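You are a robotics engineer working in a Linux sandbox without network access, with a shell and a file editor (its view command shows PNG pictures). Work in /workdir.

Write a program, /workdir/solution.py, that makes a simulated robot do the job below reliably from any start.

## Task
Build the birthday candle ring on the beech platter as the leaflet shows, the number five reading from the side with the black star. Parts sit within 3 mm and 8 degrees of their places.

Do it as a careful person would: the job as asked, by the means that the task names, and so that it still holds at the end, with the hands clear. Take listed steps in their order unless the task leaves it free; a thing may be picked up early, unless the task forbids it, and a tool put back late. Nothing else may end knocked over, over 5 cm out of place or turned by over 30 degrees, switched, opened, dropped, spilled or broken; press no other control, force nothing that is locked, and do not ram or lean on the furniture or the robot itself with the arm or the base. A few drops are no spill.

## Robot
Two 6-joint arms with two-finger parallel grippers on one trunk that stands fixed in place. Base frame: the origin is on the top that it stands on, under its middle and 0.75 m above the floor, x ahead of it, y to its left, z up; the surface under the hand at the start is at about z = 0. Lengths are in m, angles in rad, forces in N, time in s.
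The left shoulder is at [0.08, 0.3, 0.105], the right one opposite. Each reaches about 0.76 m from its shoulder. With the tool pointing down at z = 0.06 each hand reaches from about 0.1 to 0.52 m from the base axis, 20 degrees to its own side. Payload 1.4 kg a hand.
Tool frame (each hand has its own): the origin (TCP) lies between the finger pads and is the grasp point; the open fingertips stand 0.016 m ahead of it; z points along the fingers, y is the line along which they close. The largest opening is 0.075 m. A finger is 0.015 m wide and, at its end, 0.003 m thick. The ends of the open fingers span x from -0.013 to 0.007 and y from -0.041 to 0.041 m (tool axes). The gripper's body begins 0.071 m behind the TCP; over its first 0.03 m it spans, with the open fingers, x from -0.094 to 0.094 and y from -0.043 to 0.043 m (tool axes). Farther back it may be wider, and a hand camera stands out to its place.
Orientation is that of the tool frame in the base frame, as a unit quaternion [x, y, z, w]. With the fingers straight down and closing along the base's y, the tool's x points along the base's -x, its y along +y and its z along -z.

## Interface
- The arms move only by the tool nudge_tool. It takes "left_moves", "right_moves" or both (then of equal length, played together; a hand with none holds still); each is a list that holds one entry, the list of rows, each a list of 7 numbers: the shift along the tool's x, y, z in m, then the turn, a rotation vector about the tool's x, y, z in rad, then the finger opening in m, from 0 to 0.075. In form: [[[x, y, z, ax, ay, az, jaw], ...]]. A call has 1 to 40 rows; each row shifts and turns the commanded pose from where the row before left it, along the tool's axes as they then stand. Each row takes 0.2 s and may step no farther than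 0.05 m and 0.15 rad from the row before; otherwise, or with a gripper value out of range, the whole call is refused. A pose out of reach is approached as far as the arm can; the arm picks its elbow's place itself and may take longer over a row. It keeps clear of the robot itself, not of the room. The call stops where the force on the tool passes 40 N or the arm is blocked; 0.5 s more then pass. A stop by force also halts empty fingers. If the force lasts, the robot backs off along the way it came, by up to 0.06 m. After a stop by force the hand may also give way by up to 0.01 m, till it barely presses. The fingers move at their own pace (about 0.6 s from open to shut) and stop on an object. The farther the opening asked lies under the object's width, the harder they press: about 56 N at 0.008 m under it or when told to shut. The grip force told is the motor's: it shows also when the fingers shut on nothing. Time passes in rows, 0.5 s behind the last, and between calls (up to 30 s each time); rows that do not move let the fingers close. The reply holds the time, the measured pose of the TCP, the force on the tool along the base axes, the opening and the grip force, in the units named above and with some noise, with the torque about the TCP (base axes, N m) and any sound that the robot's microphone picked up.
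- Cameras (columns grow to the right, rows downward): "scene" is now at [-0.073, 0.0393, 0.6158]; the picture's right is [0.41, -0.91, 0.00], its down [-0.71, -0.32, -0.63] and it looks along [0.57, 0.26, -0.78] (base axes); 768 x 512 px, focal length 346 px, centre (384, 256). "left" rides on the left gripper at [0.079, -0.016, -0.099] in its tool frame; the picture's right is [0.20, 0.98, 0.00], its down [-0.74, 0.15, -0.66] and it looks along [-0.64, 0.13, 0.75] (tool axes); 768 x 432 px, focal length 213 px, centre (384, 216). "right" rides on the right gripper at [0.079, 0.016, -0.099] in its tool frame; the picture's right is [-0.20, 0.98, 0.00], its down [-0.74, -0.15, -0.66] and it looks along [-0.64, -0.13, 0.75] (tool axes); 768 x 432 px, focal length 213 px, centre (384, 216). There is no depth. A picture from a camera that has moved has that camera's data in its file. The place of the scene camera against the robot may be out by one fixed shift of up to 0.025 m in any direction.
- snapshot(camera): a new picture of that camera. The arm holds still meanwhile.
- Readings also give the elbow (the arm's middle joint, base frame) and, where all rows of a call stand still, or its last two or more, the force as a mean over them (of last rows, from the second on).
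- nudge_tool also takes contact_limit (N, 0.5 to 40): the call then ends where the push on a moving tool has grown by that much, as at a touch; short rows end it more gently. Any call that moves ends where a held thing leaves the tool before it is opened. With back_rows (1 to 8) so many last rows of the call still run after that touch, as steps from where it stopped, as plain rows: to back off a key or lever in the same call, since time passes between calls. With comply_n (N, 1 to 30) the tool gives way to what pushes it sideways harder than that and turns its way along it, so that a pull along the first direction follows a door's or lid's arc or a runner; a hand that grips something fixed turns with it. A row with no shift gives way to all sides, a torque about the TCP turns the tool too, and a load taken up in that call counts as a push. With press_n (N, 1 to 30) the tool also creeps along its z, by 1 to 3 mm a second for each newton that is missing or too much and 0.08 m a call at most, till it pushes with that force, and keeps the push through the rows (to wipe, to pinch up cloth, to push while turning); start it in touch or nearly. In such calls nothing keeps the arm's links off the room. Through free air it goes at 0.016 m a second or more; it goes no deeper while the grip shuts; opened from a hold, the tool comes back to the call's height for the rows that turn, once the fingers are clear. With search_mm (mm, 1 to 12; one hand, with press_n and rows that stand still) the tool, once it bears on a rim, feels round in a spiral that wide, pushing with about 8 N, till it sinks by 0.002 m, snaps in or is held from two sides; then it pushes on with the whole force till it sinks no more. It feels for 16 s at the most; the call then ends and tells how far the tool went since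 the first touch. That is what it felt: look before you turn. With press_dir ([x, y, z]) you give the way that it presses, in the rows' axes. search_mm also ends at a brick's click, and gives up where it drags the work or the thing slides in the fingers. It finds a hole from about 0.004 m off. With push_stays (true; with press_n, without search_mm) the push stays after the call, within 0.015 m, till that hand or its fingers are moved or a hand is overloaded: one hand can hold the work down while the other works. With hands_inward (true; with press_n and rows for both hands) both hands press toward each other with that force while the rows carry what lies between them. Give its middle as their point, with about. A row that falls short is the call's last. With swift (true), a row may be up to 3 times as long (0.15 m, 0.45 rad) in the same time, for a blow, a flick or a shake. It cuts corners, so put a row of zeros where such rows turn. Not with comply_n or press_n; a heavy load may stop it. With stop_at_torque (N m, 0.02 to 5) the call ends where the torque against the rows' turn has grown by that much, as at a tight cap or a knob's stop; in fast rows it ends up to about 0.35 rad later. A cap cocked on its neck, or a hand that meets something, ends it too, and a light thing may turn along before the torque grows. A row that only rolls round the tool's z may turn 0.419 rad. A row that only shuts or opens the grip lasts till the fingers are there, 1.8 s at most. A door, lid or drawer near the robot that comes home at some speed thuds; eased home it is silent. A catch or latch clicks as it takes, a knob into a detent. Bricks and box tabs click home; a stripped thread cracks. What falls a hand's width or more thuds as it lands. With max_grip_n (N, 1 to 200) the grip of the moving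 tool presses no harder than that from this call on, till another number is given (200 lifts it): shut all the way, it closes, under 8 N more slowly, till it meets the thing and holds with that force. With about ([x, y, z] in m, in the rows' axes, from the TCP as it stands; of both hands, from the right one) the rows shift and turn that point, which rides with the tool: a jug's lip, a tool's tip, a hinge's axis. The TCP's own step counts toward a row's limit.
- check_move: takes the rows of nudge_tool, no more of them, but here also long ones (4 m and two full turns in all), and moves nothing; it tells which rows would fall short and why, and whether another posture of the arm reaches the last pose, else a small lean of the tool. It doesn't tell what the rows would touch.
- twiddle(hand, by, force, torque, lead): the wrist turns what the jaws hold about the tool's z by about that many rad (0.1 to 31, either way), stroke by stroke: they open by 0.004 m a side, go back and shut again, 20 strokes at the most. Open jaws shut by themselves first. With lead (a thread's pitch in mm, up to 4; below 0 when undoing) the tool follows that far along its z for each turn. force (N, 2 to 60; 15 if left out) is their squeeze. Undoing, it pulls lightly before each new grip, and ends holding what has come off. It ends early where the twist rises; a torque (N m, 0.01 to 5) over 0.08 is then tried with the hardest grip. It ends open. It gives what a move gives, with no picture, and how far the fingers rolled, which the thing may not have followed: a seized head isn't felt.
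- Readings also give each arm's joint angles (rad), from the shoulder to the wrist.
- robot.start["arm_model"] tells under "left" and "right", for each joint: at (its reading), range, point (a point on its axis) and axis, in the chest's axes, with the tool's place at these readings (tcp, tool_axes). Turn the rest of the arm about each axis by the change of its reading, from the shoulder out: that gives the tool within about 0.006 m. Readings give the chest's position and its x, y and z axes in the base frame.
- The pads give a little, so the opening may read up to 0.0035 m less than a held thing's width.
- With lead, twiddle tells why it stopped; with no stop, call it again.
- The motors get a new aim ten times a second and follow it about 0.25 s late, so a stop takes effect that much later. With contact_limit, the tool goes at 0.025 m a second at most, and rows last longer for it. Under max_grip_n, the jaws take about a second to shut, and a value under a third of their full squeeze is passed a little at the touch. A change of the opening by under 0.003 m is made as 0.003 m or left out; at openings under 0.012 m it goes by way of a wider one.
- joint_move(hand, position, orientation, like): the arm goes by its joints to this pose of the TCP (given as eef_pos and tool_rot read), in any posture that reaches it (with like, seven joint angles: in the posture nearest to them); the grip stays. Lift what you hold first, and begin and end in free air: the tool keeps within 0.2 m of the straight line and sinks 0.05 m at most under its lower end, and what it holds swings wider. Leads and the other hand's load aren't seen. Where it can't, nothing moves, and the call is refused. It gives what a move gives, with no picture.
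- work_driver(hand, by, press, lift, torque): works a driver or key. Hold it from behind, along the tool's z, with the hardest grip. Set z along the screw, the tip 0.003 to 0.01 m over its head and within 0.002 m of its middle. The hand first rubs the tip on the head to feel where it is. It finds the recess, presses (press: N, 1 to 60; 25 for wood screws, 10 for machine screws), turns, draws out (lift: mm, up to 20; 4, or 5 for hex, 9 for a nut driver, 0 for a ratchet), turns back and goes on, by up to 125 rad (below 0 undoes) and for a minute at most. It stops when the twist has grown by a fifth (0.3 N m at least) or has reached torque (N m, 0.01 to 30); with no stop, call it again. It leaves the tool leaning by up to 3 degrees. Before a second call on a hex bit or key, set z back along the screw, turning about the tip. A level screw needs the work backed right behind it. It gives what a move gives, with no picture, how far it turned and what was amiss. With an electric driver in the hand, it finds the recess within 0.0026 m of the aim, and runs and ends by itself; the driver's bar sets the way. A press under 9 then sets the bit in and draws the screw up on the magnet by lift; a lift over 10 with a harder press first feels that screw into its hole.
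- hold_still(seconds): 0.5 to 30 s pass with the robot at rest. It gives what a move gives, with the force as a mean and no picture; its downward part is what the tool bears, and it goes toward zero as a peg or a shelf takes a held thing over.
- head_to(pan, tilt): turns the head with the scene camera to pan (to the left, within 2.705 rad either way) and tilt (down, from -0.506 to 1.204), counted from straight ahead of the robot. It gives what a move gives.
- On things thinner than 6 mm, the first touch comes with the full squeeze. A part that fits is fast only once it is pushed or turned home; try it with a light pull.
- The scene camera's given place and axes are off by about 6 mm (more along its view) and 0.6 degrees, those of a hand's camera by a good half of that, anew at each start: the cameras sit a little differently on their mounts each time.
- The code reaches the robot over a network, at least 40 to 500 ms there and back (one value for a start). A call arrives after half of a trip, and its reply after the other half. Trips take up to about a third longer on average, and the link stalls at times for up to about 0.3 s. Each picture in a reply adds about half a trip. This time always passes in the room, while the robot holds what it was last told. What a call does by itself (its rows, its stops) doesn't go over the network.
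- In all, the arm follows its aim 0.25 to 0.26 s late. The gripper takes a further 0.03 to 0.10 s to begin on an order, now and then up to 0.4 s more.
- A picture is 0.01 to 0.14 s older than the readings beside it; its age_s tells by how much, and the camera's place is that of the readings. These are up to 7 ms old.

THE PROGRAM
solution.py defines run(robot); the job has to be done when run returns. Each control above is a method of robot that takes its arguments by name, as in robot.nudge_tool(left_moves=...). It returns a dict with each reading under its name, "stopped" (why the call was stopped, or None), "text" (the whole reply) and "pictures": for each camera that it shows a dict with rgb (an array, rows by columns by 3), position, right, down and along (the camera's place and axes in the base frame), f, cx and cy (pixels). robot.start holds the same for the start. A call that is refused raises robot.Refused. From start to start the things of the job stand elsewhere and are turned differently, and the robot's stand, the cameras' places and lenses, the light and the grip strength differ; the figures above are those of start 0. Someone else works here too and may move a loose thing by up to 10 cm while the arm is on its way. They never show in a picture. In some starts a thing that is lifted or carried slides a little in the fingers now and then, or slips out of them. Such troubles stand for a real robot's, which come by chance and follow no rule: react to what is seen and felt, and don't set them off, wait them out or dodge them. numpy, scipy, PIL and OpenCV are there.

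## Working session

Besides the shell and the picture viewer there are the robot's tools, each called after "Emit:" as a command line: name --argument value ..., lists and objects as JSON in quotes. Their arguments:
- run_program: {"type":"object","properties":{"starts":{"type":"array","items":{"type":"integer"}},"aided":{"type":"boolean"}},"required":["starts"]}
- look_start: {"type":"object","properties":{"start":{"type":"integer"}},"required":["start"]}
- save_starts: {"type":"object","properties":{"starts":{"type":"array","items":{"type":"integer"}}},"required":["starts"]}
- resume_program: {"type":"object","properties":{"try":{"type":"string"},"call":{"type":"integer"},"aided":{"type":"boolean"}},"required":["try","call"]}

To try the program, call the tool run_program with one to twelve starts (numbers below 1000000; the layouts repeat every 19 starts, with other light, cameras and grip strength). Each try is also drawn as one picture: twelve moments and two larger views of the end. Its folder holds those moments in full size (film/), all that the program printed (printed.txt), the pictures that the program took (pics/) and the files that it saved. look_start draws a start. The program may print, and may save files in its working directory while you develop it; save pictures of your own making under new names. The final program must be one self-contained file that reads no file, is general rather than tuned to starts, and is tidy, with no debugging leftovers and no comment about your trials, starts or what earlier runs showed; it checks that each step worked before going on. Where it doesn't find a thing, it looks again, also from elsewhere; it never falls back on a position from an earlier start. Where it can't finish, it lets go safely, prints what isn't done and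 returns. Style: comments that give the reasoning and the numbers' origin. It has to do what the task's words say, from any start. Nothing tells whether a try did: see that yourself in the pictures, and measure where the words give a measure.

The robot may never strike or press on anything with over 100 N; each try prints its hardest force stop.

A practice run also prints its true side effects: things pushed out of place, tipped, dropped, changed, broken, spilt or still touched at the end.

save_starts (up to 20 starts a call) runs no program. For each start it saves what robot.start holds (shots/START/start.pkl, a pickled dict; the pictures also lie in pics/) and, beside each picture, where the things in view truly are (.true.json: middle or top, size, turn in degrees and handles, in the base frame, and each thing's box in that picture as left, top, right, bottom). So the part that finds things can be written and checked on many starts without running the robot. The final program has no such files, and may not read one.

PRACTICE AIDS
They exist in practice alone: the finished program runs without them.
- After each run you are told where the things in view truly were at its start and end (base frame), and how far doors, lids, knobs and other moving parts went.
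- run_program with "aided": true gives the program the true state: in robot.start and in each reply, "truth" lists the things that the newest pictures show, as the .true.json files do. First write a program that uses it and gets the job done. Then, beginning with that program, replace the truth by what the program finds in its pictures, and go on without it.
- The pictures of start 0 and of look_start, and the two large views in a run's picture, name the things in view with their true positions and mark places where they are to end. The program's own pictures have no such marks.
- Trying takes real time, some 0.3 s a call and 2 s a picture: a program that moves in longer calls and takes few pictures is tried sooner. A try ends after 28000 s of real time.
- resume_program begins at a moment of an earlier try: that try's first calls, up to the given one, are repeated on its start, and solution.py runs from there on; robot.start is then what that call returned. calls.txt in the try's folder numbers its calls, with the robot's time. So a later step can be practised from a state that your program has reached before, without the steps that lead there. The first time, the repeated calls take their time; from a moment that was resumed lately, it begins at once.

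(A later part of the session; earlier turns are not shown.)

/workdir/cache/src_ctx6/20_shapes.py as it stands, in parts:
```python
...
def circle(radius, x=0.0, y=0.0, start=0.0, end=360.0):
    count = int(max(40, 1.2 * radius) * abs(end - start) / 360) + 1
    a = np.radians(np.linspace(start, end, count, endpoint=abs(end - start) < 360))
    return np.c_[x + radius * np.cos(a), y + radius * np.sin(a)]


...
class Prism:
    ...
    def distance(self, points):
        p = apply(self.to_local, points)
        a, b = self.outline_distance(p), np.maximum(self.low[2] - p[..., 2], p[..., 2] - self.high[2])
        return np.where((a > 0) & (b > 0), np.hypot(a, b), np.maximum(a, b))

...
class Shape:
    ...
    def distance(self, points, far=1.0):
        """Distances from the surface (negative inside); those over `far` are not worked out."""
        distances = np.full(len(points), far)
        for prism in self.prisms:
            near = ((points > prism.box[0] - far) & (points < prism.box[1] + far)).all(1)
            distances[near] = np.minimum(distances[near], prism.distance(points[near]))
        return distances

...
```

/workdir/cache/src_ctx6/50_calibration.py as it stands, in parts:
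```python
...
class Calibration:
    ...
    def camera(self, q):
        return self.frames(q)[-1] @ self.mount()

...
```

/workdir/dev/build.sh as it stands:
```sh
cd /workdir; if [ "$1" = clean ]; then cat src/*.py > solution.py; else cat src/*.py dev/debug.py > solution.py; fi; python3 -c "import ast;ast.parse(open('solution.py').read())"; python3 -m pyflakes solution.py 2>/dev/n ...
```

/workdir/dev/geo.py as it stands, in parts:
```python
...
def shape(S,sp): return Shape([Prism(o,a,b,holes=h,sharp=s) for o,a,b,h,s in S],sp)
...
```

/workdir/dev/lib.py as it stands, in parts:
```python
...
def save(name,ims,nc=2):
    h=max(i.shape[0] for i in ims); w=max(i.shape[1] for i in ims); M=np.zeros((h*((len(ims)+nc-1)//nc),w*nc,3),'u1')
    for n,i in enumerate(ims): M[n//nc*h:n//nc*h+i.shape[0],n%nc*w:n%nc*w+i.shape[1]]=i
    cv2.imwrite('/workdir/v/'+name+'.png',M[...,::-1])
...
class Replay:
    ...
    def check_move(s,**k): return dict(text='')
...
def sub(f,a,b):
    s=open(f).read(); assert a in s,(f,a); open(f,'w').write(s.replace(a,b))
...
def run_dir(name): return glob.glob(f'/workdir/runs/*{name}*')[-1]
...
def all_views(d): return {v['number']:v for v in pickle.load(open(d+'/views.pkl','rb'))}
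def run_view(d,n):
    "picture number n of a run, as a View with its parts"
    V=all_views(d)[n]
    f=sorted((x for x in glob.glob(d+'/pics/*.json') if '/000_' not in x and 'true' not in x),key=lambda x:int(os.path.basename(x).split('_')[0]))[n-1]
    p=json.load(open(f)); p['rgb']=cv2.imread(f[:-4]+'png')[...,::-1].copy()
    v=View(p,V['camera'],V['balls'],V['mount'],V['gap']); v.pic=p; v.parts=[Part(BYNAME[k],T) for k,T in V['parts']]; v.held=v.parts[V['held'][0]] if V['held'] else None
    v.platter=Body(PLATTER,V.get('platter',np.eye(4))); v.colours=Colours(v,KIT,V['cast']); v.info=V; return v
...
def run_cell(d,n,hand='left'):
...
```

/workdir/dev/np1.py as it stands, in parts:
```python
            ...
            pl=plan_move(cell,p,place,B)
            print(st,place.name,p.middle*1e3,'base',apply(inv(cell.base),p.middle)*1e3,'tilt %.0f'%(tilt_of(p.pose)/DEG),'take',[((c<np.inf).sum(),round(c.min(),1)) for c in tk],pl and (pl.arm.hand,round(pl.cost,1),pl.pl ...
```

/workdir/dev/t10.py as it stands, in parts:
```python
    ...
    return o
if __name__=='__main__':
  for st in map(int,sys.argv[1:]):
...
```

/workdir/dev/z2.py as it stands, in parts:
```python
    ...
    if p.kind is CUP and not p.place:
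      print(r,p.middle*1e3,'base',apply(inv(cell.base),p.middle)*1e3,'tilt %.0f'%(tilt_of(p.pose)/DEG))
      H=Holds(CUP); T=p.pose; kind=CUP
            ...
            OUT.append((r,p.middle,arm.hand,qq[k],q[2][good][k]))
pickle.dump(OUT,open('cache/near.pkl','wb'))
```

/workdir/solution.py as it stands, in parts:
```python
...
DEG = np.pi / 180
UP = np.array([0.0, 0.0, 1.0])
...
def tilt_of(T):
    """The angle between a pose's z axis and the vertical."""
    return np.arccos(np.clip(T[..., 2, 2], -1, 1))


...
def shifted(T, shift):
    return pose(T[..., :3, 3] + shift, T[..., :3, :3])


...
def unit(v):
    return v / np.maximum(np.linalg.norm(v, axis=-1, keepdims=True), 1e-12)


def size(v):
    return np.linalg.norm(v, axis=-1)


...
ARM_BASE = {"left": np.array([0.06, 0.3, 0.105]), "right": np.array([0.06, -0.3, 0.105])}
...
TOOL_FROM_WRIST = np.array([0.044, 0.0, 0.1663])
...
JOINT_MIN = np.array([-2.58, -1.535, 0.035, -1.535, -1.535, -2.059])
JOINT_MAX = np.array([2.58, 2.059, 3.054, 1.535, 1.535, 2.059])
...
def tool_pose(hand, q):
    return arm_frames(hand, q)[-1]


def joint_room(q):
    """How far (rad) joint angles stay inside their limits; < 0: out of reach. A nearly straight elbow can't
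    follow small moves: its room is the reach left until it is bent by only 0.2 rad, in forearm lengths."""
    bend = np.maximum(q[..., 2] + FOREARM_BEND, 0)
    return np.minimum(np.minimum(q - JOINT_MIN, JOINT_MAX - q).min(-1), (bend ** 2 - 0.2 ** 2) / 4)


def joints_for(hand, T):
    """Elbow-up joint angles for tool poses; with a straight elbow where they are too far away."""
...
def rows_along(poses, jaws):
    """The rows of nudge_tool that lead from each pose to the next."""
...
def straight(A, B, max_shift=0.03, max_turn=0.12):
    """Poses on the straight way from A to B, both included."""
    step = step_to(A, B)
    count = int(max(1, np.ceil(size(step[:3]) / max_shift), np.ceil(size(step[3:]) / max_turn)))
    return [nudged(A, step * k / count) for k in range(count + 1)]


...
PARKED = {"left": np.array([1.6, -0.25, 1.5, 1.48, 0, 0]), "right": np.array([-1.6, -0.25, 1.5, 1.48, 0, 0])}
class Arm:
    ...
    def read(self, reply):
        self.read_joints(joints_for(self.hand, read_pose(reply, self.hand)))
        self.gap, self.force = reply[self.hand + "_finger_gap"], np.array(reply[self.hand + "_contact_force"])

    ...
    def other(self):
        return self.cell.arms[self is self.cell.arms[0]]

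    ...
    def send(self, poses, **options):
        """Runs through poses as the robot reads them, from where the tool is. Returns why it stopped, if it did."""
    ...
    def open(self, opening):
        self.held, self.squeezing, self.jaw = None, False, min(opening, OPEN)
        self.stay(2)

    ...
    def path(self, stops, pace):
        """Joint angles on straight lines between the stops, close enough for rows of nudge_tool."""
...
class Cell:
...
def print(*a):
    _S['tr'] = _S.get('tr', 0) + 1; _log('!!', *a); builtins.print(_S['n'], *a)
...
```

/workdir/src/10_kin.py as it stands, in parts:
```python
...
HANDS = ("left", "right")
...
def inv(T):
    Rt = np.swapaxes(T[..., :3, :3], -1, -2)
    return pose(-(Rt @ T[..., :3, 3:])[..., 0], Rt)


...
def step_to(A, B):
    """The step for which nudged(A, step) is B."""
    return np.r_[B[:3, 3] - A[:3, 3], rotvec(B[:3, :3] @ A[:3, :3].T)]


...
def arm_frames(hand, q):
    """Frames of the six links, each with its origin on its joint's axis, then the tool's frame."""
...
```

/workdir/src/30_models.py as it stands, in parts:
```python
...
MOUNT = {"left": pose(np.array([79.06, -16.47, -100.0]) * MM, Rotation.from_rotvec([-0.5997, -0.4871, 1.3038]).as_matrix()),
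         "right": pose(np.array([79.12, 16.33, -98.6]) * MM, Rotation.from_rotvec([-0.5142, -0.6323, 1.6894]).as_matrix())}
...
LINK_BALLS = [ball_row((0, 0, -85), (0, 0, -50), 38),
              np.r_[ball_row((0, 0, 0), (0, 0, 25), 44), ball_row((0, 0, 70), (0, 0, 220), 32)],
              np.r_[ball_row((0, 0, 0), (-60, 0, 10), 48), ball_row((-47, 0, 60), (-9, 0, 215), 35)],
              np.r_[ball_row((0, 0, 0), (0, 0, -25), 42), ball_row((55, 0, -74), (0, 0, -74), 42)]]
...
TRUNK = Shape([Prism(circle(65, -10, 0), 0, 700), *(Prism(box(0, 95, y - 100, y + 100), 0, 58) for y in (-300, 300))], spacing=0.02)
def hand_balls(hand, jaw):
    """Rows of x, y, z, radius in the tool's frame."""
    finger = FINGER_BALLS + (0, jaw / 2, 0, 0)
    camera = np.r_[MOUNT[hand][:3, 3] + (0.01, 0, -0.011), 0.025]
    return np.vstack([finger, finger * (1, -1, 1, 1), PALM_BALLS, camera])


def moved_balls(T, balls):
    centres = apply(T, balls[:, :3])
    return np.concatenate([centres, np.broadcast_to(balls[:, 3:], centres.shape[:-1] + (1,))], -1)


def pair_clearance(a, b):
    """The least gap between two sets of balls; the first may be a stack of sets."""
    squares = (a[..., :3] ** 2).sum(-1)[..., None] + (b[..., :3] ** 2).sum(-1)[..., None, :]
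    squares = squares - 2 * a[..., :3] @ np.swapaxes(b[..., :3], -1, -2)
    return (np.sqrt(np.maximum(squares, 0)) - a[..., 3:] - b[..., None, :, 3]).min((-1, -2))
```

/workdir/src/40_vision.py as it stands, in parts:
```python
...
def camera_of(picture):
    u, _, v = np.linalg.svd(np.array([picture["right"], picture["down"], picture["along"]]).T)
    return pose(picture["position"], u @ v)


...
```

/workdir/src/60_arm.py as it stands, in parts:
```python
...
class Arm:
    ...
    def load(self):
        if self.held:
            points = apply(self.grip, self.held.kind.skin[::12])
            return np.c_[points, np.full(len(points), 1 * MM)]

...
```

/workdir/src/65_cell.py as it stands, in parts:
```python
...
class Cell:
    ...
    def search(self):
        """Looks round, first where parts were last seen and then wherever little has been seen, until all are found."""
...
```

```bash
cd /workdir && cat > dev/keep_run.py <<'E'


import pickle,re
def run(robot):
    cell=Cell(robot); rng=np.random.default_rng(1); R=[]
    L,Rt=cell.arms
    ready={'left':np.array([0,.2,1.9,1.0,0,0]),'right':np.array([0.5,.2,1.5,1.3,0,0])}
    def go(arm,q): arm.send(tool_pose(arm.hand,arm.path([arm.q,q],.024)))
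    def probe(arm,A,B,jaw):
        qa=joints_for(arm.hand,A); lead=tool_pose(arm.hand,np.linspace(arm.q,qa,7)[1:]); line=straight(A,B,size((A-B)[:3,3])/33.9,1)[1:]
        if joint_room(joints_for(arm.hand,np.array(line))).min()<.02 or joint_room(qa)<.02: return False
        rows=rows_along([tool_pose(arm.hand,arm.q),*lead,*line],jaw)
        try: t=robot.check_move(**{arm.hand+'_moves':[rows]})['text']
        except robot.Refused as e: t='refused '+str(e)
        R.append(dict(hand=arm.hand,poses=np.array([*lead,*line]),jaw=jaw,text=t,other=arm.other.q.copy())); return True
    def targets(hand,test):
        while True:
            q=rng.uniform(JOINT_MIN+.03,JOINT_MAX-.03,(200000,6)); q[:,0]*=.75; T=tool_pose(hand,q)
            k=(tilt_of(T)>105*DEG)&(T[:,2,3]>.012)&(T[:,2,3]<.05)&test(T[:,:3,3]-ARM_BASE['left'])
            yield from T[k]
    go(Rt,PARKED['right']*(0,1,1,1,1,1)); go(Rt,PARKED['right']); go(L,ready['left'])
    n=0
    for T in targets('left',lambda p:(size(p[:,:2])<.125)&(p[:,0]>0)):
        w=T[:3,3]-T[:3,:3]@TOOL_FROM_WRIST-ARM_BASE['left']
        if size(w[:2])<.09: continue
        out=unit(w*(1,1,0))
        n+=probe(L,shifted(T,.11*out+(0,0,rng.choice([0,0,.04]))),shifted(T,-.02*out*rng.integers(2)),rng.choice([.035,.035,.0,.07]))
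        if n>=900: break
    n=0
    for T in targets('left',lambda p:(size(p[:,:2])<.17)&(size(p[:,:2])>.07)&(p[:,0]>.02)):
        n+=probe(L,shifted(T,.09*UP),shifted(T,-.01*UP),.035)
        if n>=250: break
    go(L,PARKED['left']*(0,1,1,1,1,1)); go(L,PARKED['left']); go(Rt,PARKED['right']*(0,1,1,1,1,1)); go(Rt,ready['right']); n=0
    for T in targets('right',lambda p:(size(p[:,:2])<.17)&(p[:,0]>0)):
        n+=probe(Rt,shifted(T,(.07,-.07,.03)),shifted(T,(-.02,0,0)),.035)
        if n>=450: break
    pickle.dump(R,open('keep.pkl','wb')); print(len(R),sum("body" in r['text'] for r in R),sum("refused" in r['text'] for r in R))
E
cat src/[1-8]*.py dev/keep_run.py > solution.py
cat > /tmp/t.py <<'E'
exec(open('/workdir/dev/lib.py').read()); os.chdir('/tmp')
exec(open('/workdir/dev/keep_run.py').read())
r=Replay(19); r.Refused=KeyError; t=time.time(); run(r); print(time.time()-t)
E
timeout 250 python3 /tmp/t.py
```

```text
1600 0 0
11.408544778823853
```

Emit:
run_program --starts '[95]'

```text
start 95: the program ran to its end; ended at 274 s after 1607 calls; force stops 0; side effects: none; picture: runs/020_start95/film.png
truly, at the start (base frame, m): beech platter middle [0.313, 0.155, 0.026], turned -89.0 degrees; red ring quarter middle [0.331, -0.079, 0.02], turned -89.0 degrees; yellow ring quarter middle [0.399, 0.392, 0.02], turned -89.0 degrees; green ring quarter middle [0.319, 0.39, 0.02], turned -89.0 degrees; blue ring quarter middle [0.411, -0.077, 0.02], turned -89.0 degrees; candle cup middle [0.195, 0.47, 0.024], turned -89.0 degrees; birthday candle middle [0.25, 0.014, 0.047], turned -89.0 degrees; candle cup middle [0.112, 0.478, 0.013], turned -76.0 degrees; birthday candle middle [0.251, -0.03, 0.047], turned -89.0 degrees; candle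 cup middle [0.135, 0.274, 0.013], turned 171.0 degrees; birthday candle middle [0.252, -0.074, 0.047], turned -89.0 degrees; birthday candle middle [0.253, -0.118, 0.047], turned -89.0 degrees; birthday candle middle [0.255, -0.162, 0.047], turned -89.0 degrees; heart figure middle [0.185, -0.018, 0.034], turned -89.0 degrees; tree figure middle [0.187, -0.091, 0.038], turned -89.0 degrees; flower figure middle [0.189, -0.164, 0.036], turned -89.0 degrees
truly, at the end (base frame, m): beech platter middle [0.313, 0.155, 0.026], turned -89.0 degrees; red ring quarter middle [0.331, -0.079, 0.02], turned -89.0 degrees; yellow ring quarter middle [0.399, 0.392, 0.02], turned -89.0 degrees; green ring quarter middle [0.319, 0.39, 0.02], turned -89.0 degrees; blue ring quarter middle [0.411, -0.077, 0.02], turned -89.0 degrees; birthday candle middle [0.25, 0.014, 0.047], turned -89.0 degrees; candle cup middle [0.112, 0.478, 0.013], turned -76.0 degrees; birthday candle middle [0.251, -0.03, 0.047], turned -89.0 degrees; candle cup middle [0.135, 0.274, 0.013], turned 171.0 degrees; birthday candle middle [0.252, -0.074, 0.047], turned -89.0 degrees; birthday candle middle [0.253, -0.118, 0.047], turned -89.0 degrees; birthday candle middle [0.255, -0.162, 0.047], turned -89.0 degrees; heart figure middle [0.185, -0.018, 0.034], turned -89.0 degrees; tree figure middle [0.187, -0.091, 0.038], turned -89.0 degrees; flower figure middle [0.189, -0.164, 0.036], turned -89.0 degrees; number five middle [0.493, -0.024, 0.025], turned 89.0 degrees
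1600 1315 0
```

```bash
cd /workdir && sh dev/build.sh; cat > dev/keep.py <<'E'
exec(open('/workdir/dev/lib.py').read())
import re,collections
R=pickle.load(open('/workdir/runs/020_start95/keep.pkl','rb'))
for r in R:
    m=re.search(r'\(row (\d+): ([^;]*);',r['text']); r['row']=int(m[1]) if m else 99; r['why']=m[2] if m else ''
    r['q']=joints_for(r['hand'],r['poses'])
if __name__=='__main__':
    print(collections.Counter((r['hand'],r['why'],'lead' if r['row']<=6 else 'line') for r in R))
    for r in R[:400:60]: print(re.sub(r'(\d+, )+','',r['text'])[:330])
    import matplotlib; matplotlib.use('Agg'); import matplotlib.pyplot as plt
    fig,ax=plt.subplots(2,3,figsize=(16,11))
    for i,h in enumerate(HANDS):
        S=[r for r in R if r['hand']==h and 'body' in r['why'] and r['row']>7]
        P=np.array([r['poses'][r['row']-1][:3,3] for r in S])*1e3-ARM_BASE['left']*(1,1,0)*1e3; tl=np.array([180-tilt_of(r['poses'][-1])/DEG for r in S])
        ax[i,0].scatter(P[:,1],P[:,0],c=tl,s=8); ax[i,0].set_aspect(1); ax[i,0].grid(); ax[i,1].scatter(size(P[:,:2]),P[:,2],c=tl,s=8); ax[i,1].grid()
        F=np.array([r['poses'][-1][:3,3] for r in R if r['hand']==h and r['row']==99])*1e3-ARM_BASE['left']*(1,1,0)*1e3; ax[i,0].plot(F[:,1],F[:,0],'r+')
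        g=[]
        for r in S:
            q=r['q'][r['row']-1]; fr=arm_frames(h,q); hand=moved_balls(fr[-1],hand_balls(h,r['jaw'])); links=[moved_balls(f,b) for f,b in zip(arm_frames('left',q if h=='left' else r['other']),LINK_BALLS)]
            g.append([pair_clearance(hand,links[0]),pair_clearance(hand,links[1]),(TRUNK.distance(hand[:,:3])-hand[:,3]).min()])
        g=np.array(g)*1e3; ax[i,2].scatter(g[:,0],g[:,2],c=g[:,1],s=8); ax[i,2].grid(); ax[i,2].set_xlabel('column'); ax[i,2].set_ylabel('trunk')
    plt.tight_layout(); plt.savefig('v/z.png',dpi=80)
E
python3 dev/keep.py
```

```text
2319 solution.py
Counter({('left', "the arm would meet the robot's body", 'line'): 829, ('left', "the arm would meet the robot's body", 'lead'): 248, ('right', "the arm would meet the robot's body", 'line'): 201, ('right', '', 'line'): 129, ('left', '', 'line'): 73, ('right', 'the arm would meet the other arm', 'line'): 68, ('right', "the arm would meet the robot's body", 'lead'): 37, ('right', 'the arm would meet the other arm', 'lead'): 15})
left hand would fall short: row 40 (row 23: the arm would meet the robot's body; short by 0.003 m and 0.0 rad; no clear posture reaches the last pose from here)
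left hand would fall short: row 40 (row 6: the arm would meet the robot's body; short by 0.023 m and 0.157 rad; no clear posture reaches the last pose from here)
left hand would fall short: row 40 (row 20: the arm would meet the robot's body; short by 0.006 m and 0.0 rad; no clear posture reaches the last pose from here)
left hand would fall short: row 40 (row 24: the arm would meet the robot's body; short by 0.006 m and 0.0 rad; no clear posture reaches the last pose from here)
left hand would fall short: row 40 (row 16: the arm would meet the robot's body; short by 0.004 m and 0.0 rad; no clear posture reaches the last pose from here)
left hand would fall short: row 40 (row 34: the arm would meet the robot's body; short by 0.007 m and 0.0 rad; no clear posture reaches the last pose from here; it does with the tool turned by [-0.0.0.017] rad about the base axes)
left hand would fall short: row 40 (row 33: the arm would meet the robot's body; short by 0.005 m and 0.0 rad; no clear posture reaches the last pose from here)Traceback (most recent call last):
  File "/workdir/dev/keep.py", line 10, in <module>
    import matplotlib; matplotlib.use('Agg'); import matplotlib.pyplot as plt
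    ^^^^^^^^^^^^^^^^^
ModuleNotFoundError: No module named 'matplotlib'
```

```bash
cd /workdir && cat >> dev/lib.py <<'E'
def scatter(x,y,c=None,lim=None,title='',px=430,step=20):
    x,y=np.asarray(x,float),np.asarray(y,float); lim=lim or (x.min()-5,x.max()+5,y.min()-5,y.max()+5); im=np.full((px,px,3),255,'u1')
    X=lambda v:int((v-lim[0])/(lim[1]-lim[0])*px); Y=lambda v:int(px-(v-lim[2])/(lim[3]-lim[2])*px)
    for g in np.arange(np.ceil(lim[0]/step),lim[1]/step)*step: cv2.line(im,(X(g),0),(X(g),px),(220,)*3); cv2.putText(im,'%d'%g,(X(g),px-3),0,.3,(0,0,0))
    for g in np.arange(np.ceil(lim[2]/step),lim[3]/step)*step: cv2.line(im,(0,Y(g)),(px,Y(g)),(220,)*3); cv2.putText(im,'%d'%g,(0,Y(g)),0,.3,(0,0,0))
    c=np.zeros(len(x)) if c is None else np.asarray(c,float); cols=cv2.applyColorMap(((c-c.min())/(np.ptp(c)+1e-9)*255).astype('u1')[None],cv2.COLORMAP_JET)[0][:,::-1]
    for a,b,k in zip(x,y,cols): cv2.circle(im,(X(a),Y(b)),2,tuple(map(int,k)),-1)
    cv2.putText(im,'%s c %.0f..%.0f'%(title,c.min(),c.max()),(25,12),0,.4,(0,0,0)); cv2.rectangle(im,(0,0),(px-1,px-1),(0,0,0)); return im
E
python3 - <<'E'
s=open('/workdir/dev/keep.py').read(); s=s[:s.index("if __name__")]+'''
def boundary(r):
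    "the pose at which the robot stops"
    short=float(re.search(r'short by (\\S+) m',r['text'])[1]); B=r['poses'][r['row']-1]; A=r['poses'][r['row']-2]
    return shifted(B,unit((A-B)[:3,3])*short)
if __name__=='__main__':
    ims=[]
    for h in HANDS:
        S=[r for r in R if r['hand']==h and 'body' in r['why'] and r['row']>7]; T=np.array([boundary(r) for r in S])
        P=T[:,:3,3]*1e3-ARM_BASE['left']*(1,1,0)*1e3; tl=180-tilt_of(T)/DEG
        ims+=[scatter(P[:,1],P[:,0],tl,(-180,180,-100,260),h+' xy'),scatter(size(P[:,:2]),P[:,2],tl,title='r z')]
        g=[]
        for r,t in zip(S,T):
            q=joints_for(h,t); fr=arm_frames(h,q); hand=moved_balls(fr[-1],hand_balls(h,r['jaw'])); links=[moved_balls(f,b) for f,b in zip(arm_frames('left',q if h=='left' else r['other']),LINK_BALLS)]
            g.append([pair_clearance(hand,links[0]),pair_clearance(hand,links[1]),(TRUNK.distance(hand[:,:3])-hand[:,3]).min()])
        g=np.array(g)*1e3; ims.append(scatter(g[:,0],g[:,2],g[:,1],title='column / trunk / upper'))
    save('z',ims,3)
'''
open('/workdir/dev/keep.py','w').write(s)
E
python3 dev/keep.py
```

```text
(no output)
```

View /workdir/v/z.png

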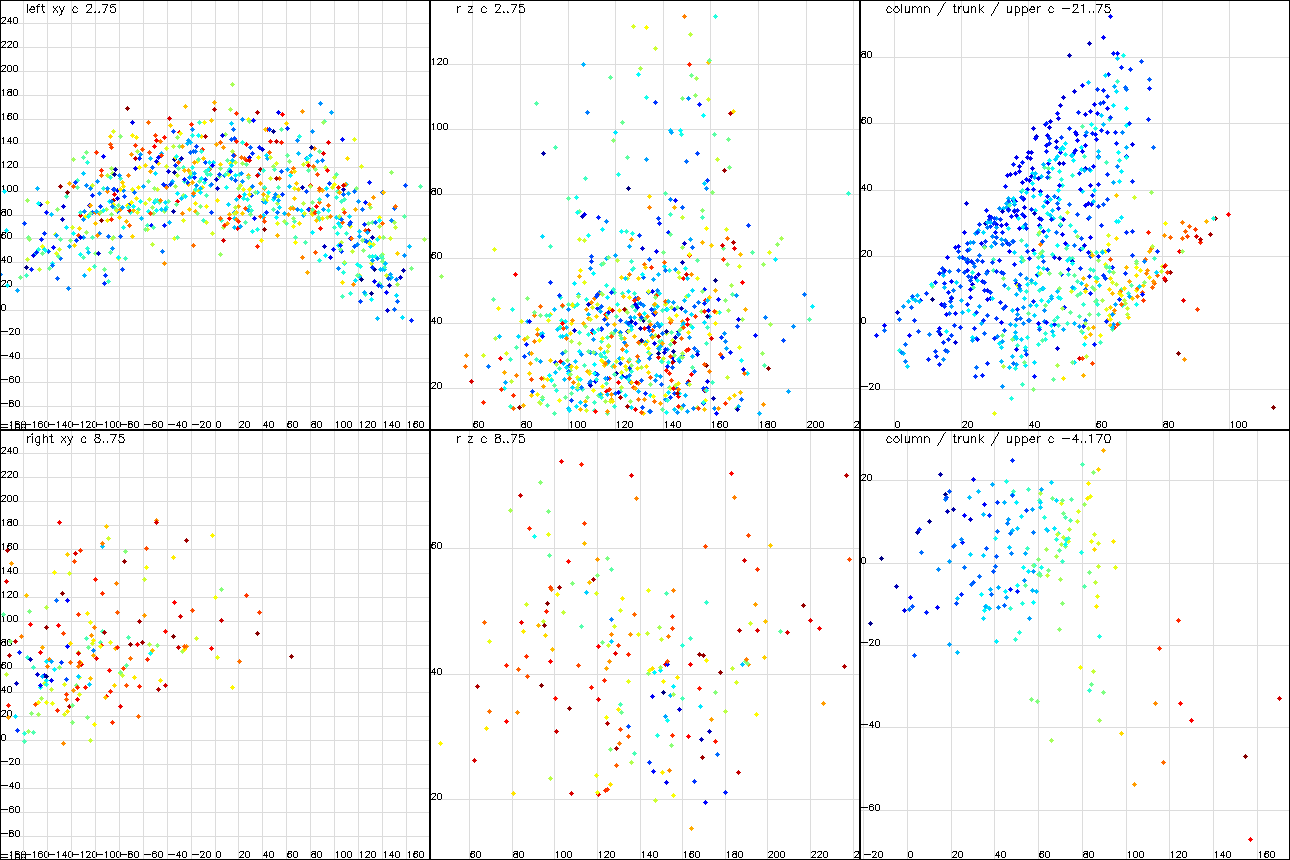

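```bash
cd /workdir && cat > dev/keep2.py <<'E'
__name__='x'; exec(open('/workdir/dev/keep.py').read())
from scipy.optimize import least_squares
rows=[]
for r in R:
    if r['row']<=7: continue
    if r['why']: rows.append((r['hand'],joints_for(r['hand'],boundary(r)),r['jaw'],r['other'],1))
    else: rows.append((r['hand'],r['q'][-1],r['jaw'],r['other'],0))
H=np.array([x[0] for x in rows]); Q=np.array([x[1] for x in rows]); J=np.array([x[2] for x in rows]); O=np.array([x[3] for x in rows]); Bd=np.array([x[4] for x in rows])==1
left=H=='left'
TOOL=np.where(left[:,None,None],tool_pose('left',Q),tool_pose('right',Q)); FL=arm_frames('left',np.where(left[:,None],Q,O)); FR=arm_frames('right',Q)
for F in (TOOL,*FL,*FR): F[...,:3,3]*=1e3
sg=np.where(left,1,-1)
def seg(P,A,B):
    d=(B-A)[:,None]; t=np.clip(((P-A[:,None])*d).sum(-1)/(d*d).sum(-1),0,1); return size(P-A[:,None]-t[...,None]*d)
def pt(F,p): return F[:,:3,:3]@p+F[:,:3,3]
def dists(x,NH):
    b=x[:24]; h=x[24:].reshape(-1,4); P=[];Rr=[]
    for k,(a,y,z,r) in enumerate(h):
        if k==0: P.append(np.c_[0*J+a,-y*sg,0*J+z]); Rr.append(r)   # camera
        else:
            for s in (1,-1): P.append(np.c_[0*J+a,s*(y+(J*500 if k<=NH else 0*J)),0*J+z]); Rr.append(r)
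    P=np.stack(P,1); P=P@np.swapaxes(TOOL[:,:3,:3],1,2)+TOOL[:,None,:3,3]; Rr=np.array(Rr)
    up=seg(P,pt(FL[1],np.array([b[0],0,b[1]])),pt(FL[1],np.array([b[2],0,250])))-b[3]
    sh=seg(P,pt(FL[1],np.array([b[4],b[5],b[6]])),pt(FL[1],np.array([b[4],b[7],b[6]])))-b[8]
    col=seg(P,pt(FL[0],np.array([b[9],0,-100])),pt(FL[0],np.array([b[9],0,b[10]])))-b[11]
    o=np.maximum(np.stack([P[...,0]-b[12],np.abs(P[...,1]-300)-b[13],P[...,2]-b[14]],-1),-1e3); box=size(np.maximum(o,0))+np.minimum(o.max(-1),0)
    pole=size(P[...,:2]-(b[15],0))-b[16]
    D=np.stack([up,sh,col,box,pole],-1)-Rr[None,:,None]
    W=np.stack([pt(FR[3],np.zeros(3)),pt(FR[4],np.zeros(3)),pt(FR[2],np.array([-30,0,130]))],1)
    arm=np.where(left[:,None],1e3,size(W[...,:2]-(b[15],0))-b[16]-b[17:20])
    return np.c_[D.reshape(len(D),-1),arm]
def res(x,NH,soft,x0):
    D=dists(x,NH); m=D.min(1); d=m-soft*np.log(np.exp(-(D-m[:,None])/soft).sum(1))
    return np.r_[np.where(Bd,d,np.minimum(d,0)),(x-x0)*.05]
hand=[(85,16,-108,35),(0,2,10,12),(-15,6,-15,15),(-30,10,-40,20),(-77,20,-75,32),(-10,20,-75,32),(-44,0,-120,45),(-44,0,-180,45)]
x0=np.r_[0,30,0,38, 0,20,0,-20,44, 0,-50,38, 96,100,25, -10,55, 45,45,40,0,0,0,0, np.ravel(hand)].astype(float); best=None
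for t in range(int(sys.argv[2])):
    x=x0+np.random.default_rng(t+int(sys.argv[1])).normal(0,5,len(x0))*(t>0)
    for soft in (4,1.5,.4): s=least_squares(res,x,args=(3,soft,x0),loss='soft_l1',f_scale=2,max_nfev=25); x=s.x
    e=res(x,3,.01,x0)[:len(Q)]; print(t,'%.0f'%s.cost,np.percentile(np.abs(e[Bd]),[50,75,90,97]),flush=True)
    if best is None or s.cost<best[0]: best=s.cost,x
x=best[1]; pickle.dump(x,open(f'cache/keep{sys.argv[1]}.pkl','wb')); print(x[:4],x[4:9],x[9:12],x[12:15],x[15:20]); print(x[24:].reshape(-1,4))
D=dists(x,3); k=D[Bd].argmin(1); C=np.bincount(k,minlength=D.shape[1]); print(C[:-3].reshape(-1,5),C[-3:])
E
export OMP_NUM_THREADS=1 OPENBLAS_NUM_THREADS=1; time (python3 dev/keep2.py 0 2 >/tmp/a & python3 dev/keep2.py 10 3 > /tmp/b; wait); cat /tmp/a /tmp/b
```

```text
0 6022 [ 2.41  5.18  9.   14.93]
1 5867 [ 2.38  4.96  9.12 14.44]
[ 11.6   30.49 -41.04  42.75] [-3.84 -3.93 -0.84 -3.92 55.28] [-10.06 -53.86  39.12] [ 96.93 110.04  67.43] [ -6.3   51.27  -1.7   -9.85 -43.79]
[[  81.39   19.1  -113.41   12.83]
 [   2.32   34.03   18.18   -5.68]
 [  -2.63   15.35   -4.47    9.02]
 [ -41.91   31.61   -2.5    -8.32]
 [ -74.03   44.93  -65.51   19.18]
 [  -6.55   47.55  -56.56   14.39]
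 [ -59.54   -0.03  -97.18   36.63]
 [ -33.59   -0.02 -146.62   15.9 ]]
[[188  77   0  48   7]
 [  0   5   1  93   0]
 [  0   0   0  59   0]
 [  0   9   0  75   0]
 [  0   5   0  47   0]
 [  0   4   1  21   0]
 [  0   4   0  12   0]
 [ 11  32   0  49   0]
 [  3  24   0  21   2]
 [  2  99   0  43   0]
 [  2  68   0  26   0]
 [  0   2   0   5   0]
 [  0   3   0   8   0]
 [  0   0   0   0   1]
 [  0   1   0   1   3]] [5 0 0]
0 6022 [ 2.41  5.18  9.   14.93]
1 6052 [ 2.45  5.14  9.   15.19]
2 5843 [ 2.36  5.04  8.82 14.28]
[ 11.55  30.5  -40.9   51.  ] [-3.37 -4.07 -0.6  -4.07 63.27] [ -6.44 -48.42  51.74] [103.84 117.94  75.06] [ 15.7   43.37 -14.28 -19.09 -43.1 ]
[[  81.32   19.15 -113.21    4.57]
 [   3.79   32.36   17.68  -12.32]
 [  -4.68   12.81  -13.03    2.88]
 [ -25.52   20.69   -0.56   -6.23]
 [ -73.84   44.67  -64.96   11.2 ]
 [  -6.88   47.28  -56.9     6.43]
 [ -59.91   -0.   -102.72   26.68]
 [ -15.72   -0.   -158.22   -4.56]]
[[189  76   2  47   6]
 [  0   8  10 103   0]
 [  0   1   3  64   0]
 [  0   8   0  44   0]
 [  0   6   0  30   0]
 [  0   1   1  35   0]
 [  0   2   0  17   0]
 [ 12  35   0  50   0]
 [  4  26   0  22   2]
 [  2  95   0  42   0]
 [  2  68   0  26   0]
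 [  0   2   0   4   0]
 [  0   4   0   7   0]
 [  0   0   0   0   2]
 [  0   1   0   0   3]] [5 0 0]
real	1m19.844s
user	2m13.251s
sys	0m0.255s
```

```bash
cd /workdir && cat > dev/keep3.py <<'E'
s=open('/workdir/dev/keep2.py').read(); exec(s[:s.index('def res(')])
x=pickle.load(open('cache/keep0.pkl','rb'))
def model(hand,q,jaw):
    global TOOL,FL,FR,J,left,sg
    left=np.full(len(q),hand=='left'); sg=np.where(left,1,-1); J=np.full(len(q),jaw)
    TOOL=tool_pose(hand,q); FL=arm_frames('left',q if hand=='left' else np.tile(PARKED['left'],(len(q),1))); FR=arm_frames('right',q)
    for F in (TOOL,*FL,*FR): F[...,:3,3]*=1e3
    D=dists(x,3); return D.min(1),D.argmin(1)
for r,mid,hand,q,qo in pickle.load(open('cache/near.pkl','rb')):
    d,k=model(hand,q,.035); d2,k2=model(hand,qo,.035); m=np.minimum(d,d2); print(r,mid*1e3,hand,len(q),(m>0).sum(),(m>5).sum())
    for j in np.argsort(-m)[:5]: print('    ',q[j],'tilt %.0f'%(180-tilt_of(tool_pose(hand,q[j]))/DEG),'%.1f %.1f'%(d[j],d2[j]),divmod(k[j],5),tool_pose(hand,q[j])[:3,3]*1e3)
E
python3 dev/keep3.py; grep -E "look c" runs/019_start95/log.txt | head -3; python3 - <<'E'
exec(open('/workdir/dev/lib.py').read())
for r in ('019_start95','019_start102'):
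    d=run_dir(r)
    for n in sorted(all_views(d))[40:70:6]:
        v=run_view(d,n)
        if v.mount is None: continue
        cell=run_cell(d,n); T=inv(cell.base)@v.camera@inv(v.mount); h='left'; Tr=camera_of(v.pic)@inv(MOUNT[h]); s=step_to(T,Tr); print(r,n,T[:3,3]*1e3,s[:3]*1e3,s[3:]/DEG)
E
```

```text
019_start95 [-174.81  123.16   13.17] left 603 43 32
     [ 0.1   0.09  2.35  1.21 -0.11  0.19] tilt 30 17.6 23.2 (np.int64(0), np.int64(0)) [156.3  283.02  32.4 ]
     [ 0.1   0.09  2.36  1.2  -0.11  0.2 ] tilt 30 16.5 22.3 (np.int64(0), np.int64(0)) [154.53 282.42  31.15]
     [ 0.26  0.05  2.39  1.2  -0.16  0.29] tilt 30 25.2 14.9 (np.int64(9), np.int64(1)) [155.42 285.04  32.36]
     [ 0.1   0.08  2.38  1.19 -0.11  0.2 ] tilt 30 14.7 20.5 (np.int64(0), np.int64(0)) [151.46 281.37  29.52]
     [ 0.26  0.05  2.4   1.19 -0.16  0.29] tilt 30 23.8 14.2 (np.int64(9), np.int64(1)) [153.87 283.99  31.11]
019_start95 [-174.81  123.16   13.17] right 25 0 0
     [1.33 0.79 1.21 0.41 0.39 0.42] tilt 47 1.4 -2.8 (np.int64(7), np.int64(1)) [151.41 277.78  41.75]
     [1.37 0.67 1.53 0.01 0.21 0.17] tilt 54 -0.9 -5.9 (np.int64(9), np.int64(3)) [149.23 276.47  40.92]
     [1.38 0.74 1.32 0.28 0.18 0.18] tilt 47 -7.4 -10.3 (np.int64(7), np.int64(1)) [149.07 277.64  41.97]
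     [ 1.43  0.66  1.55 -0.02 -0.05 -0.04] tilt 54 -8.3 -11.3 (np.int64(7), np.int64(1)) [146.36 276.74  40.99]
     [1.36 0.91 0.93 0.69 0.32 0.45] tilt 39 -9.9 -12.1 (np.int64(7), np.int64(1)) [150.76 278.73  42.55]
019_start95 [-174.94  190.19   13.19] left 693 45 23
     [ 0.67  0.14  2.29  1.22 -0.06  0.11] tilt 30 15.8 17.1 (np.int64(0), np.int64(0)) [152.85 353.9   32.52]
     [ 0.67  0.14  2.3   1.22 -0.06  0.11] tilt 30 14.4 15.8 (np.int64(0), np.int64(0)) [151.54 352.57  31.26]
     [ 0.66  0.13  2.32  1.21 -0.06  0.11] tilt 30 12.1 13.6 (np.int64(0), np.int64(0)) [149.27 350.27  29.63]
     [ 0.73 -0.34  2.5   1.1  -0.04  0.33] tilt 7 11.6 11.5 (np.int64(1), np.int64(3)) [149.87 351.91  34.84]
     [ 0.72 -0.34  2.5   1.09 -0.04  0.33] tilt 7 11.0 10.9 (np.int64(1), np.int64(3)) [149.26 350.82  32.97]
019_start95 [-174.94  190.19   13.19] right 3 0 0
     [1.41 0.93 1.06 0.21 0.13 0.1 ] tilt 55 -24.2 -29.7 (np.int64(9), np.int64(1)) [147.12 343.12  43.19]
     [ 1.46  0.93  1.06  0.21 -0.12 -0.09] tilt 55 -37.0 -44.9 (np.int64(9), np.int64(1)) [144.32 343.48  43.2 ]
     [ 1.52  0.99  0.94  0.32 -0.36 -0.29] tilt 54 -39.2 -47.9 (np.int64(9), np.int64(1)) [141.68 344.21  43.  ]
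019_start102 [-188.77  178.14   12.02] left 188 19 10
     [-0.63  0.03  2.39  1.18 -0.04  0.68] tilt 26 17.3 17.2 (np.int64(3), np.int64(3)) [119.2  214.37  25.31]
     [-0.42  0.05  2.42  1.14 -0.21  0.37] tilt 30 18.4 15.5 (np.int64(1), np.int64(3)) [120.78 217.76  24.74]
     [-0.65  0.02  2.4   1.18 -0.04  0.69] tilt 26 12.8 12.7 (np.int64(3), np.int64(3)) [114.67 214.35  25.29]
     [-0.43  0.04  2.44  1.14 -0.21  0.38] tilt 30 13.9 11.3 (np.int64(1), np.int64(3)) [116.27 217.74  24.71]
     [-0.71 -0.09  2.43  1.16  0.02  0.75] tilt 21 11.0 13.6 (np.int64(9), np.int64(1)) [117.79 213.86  26.  ]
019_start102 [-188.77  178.14   12.02] right 62 30 21
     [ 1.25  1.02  0.81  1.18  0.46 -1.22] tilt 27 16.7 16.6 (np.int64(3), np.int64(3)) [118.63 219.03  32.41]
     [ 1.28  0.93  0.93  1.08  0.33 -1.27] tilt 22 14.7 14.7 (np.int64(3), np.int64(3)) [117.05 219.28  33.17]
     [ 1.29  0.93  0.94  1.08  0.32 -1.28] tilt 22 13.2 13.1 (np.int64(3), np.int64(3)) [115.57 219.74  31.56]
     [1.31 0.94 0.87 1.25 0.7  1.9 ] tilt 40 12.5 14.2 (np.int64(6), np.int64(3)) [119.53 219.34  31.71]
     [ 1.32  0.86  1.02  1.01  0.19 -1.33] tilt 18 12.5 12.6 (np.int64(3), np.int64(3)) [115.35 219.51  33.73]
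019_start102 [-178.97  331.16   13.16] left 614 5 0
     [ 0.28  0.19  2.34  1.23  0.22 -0.29] tilt 37 3.0 9.0 (np.int64(0), np.int64(0)) [132.83 371.37  31.37]
     [ 0.15  0.    2.46  1.15  0.24 -0.44] tilt 30 2.9 2.7 (np.int64(0), np.int64(0)) [131.54 369.48  27.76]
     [ 0.15 -0.01  2.45  1.17  0.24 -0.44] tilt 30 4.0 2.4 (np.int64(0), np.int64(0)) [131.55 369.48  32.29]
     [ 0.16 -0.    2.47  1.14  0.24 -0.44] tilt 30 2.5 1.1 (np.int64(0), np.int64(0)) [129.78 370.12  26.51]
     [ 0.16 -0.02  2.46  1.16  0.24 -0.44] tilt 30 3.6 0.9 (np.int64(0), np.int64(0)) [129.79 370.12  31.05]
019_start102 [-178.97  331.16   13.16] right 1 0 0
     [ 1.53  1.08  0.77  0.36 -0.24 -0.19] tilt 55 -36.7 -43.0 (np.int64(0), np.int64(3)) [119.61 367.44  43.82]
  look c6 p2 sup0.20 n1315 blur1.01 trim [0. 0. 0.] [0. 0. 0.] cpu1.5 NOT LOCATED
  look c9 p3 sup0.73 n1333 blur1.04 trim [0. 0. 0.] [0. 0. 0.] cpu0.6 
  look c12 p4 sup0.77 n1244 blur0.98 trim [0. 0. 0.] [0. 0. 0.] cpu0.2 
019_start95 42 [264.45 103.51  70.7 ] [-21.6  -21.66   5.64] [-5.3  -1.41  3.53]
019_start95 48 [334.93 473.54  32.88] [-15.14   7.3    3.76] [ 2.   -4.66  3.74]
019_start95 54 [380.65 331.03  92.33] [-20.47  -3.67  24.18] [-2.35 -5.06  0.49]
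019_start95 60 [324.53 160.99 103.99] [-19.86 -14.64   0.15] [-3.85 -2.85  4.21]
019_start95 66 [400.91 194.58  80.49] [-9.67 -7.55  4.04] [-1.76 -4.49  3.89]
019_start102 42 [171.15 -51.3   72.63] [-13.48  -6.74   4.58] [-3.79  1.12  1.94]
019_start102 48 [118.7  158.64  59.08] [-9.82 -6.78  1.38] [-3.36 -0.17  1.76]
019_start102 54 [149.96 279.45  43.88] [-3.27  4.35 -3.05] [-0.12 -1.99  2.27]
019_start102 60 [152.56 281.74  41.18] [-4.52  6.27 -3.58] [ 1.07 -1.48  2.23]
019_start102 66 [477.8   -9.14  19.43] [-4.24 -5.78  6.65] [-3.97 -1.71  1.31]
```

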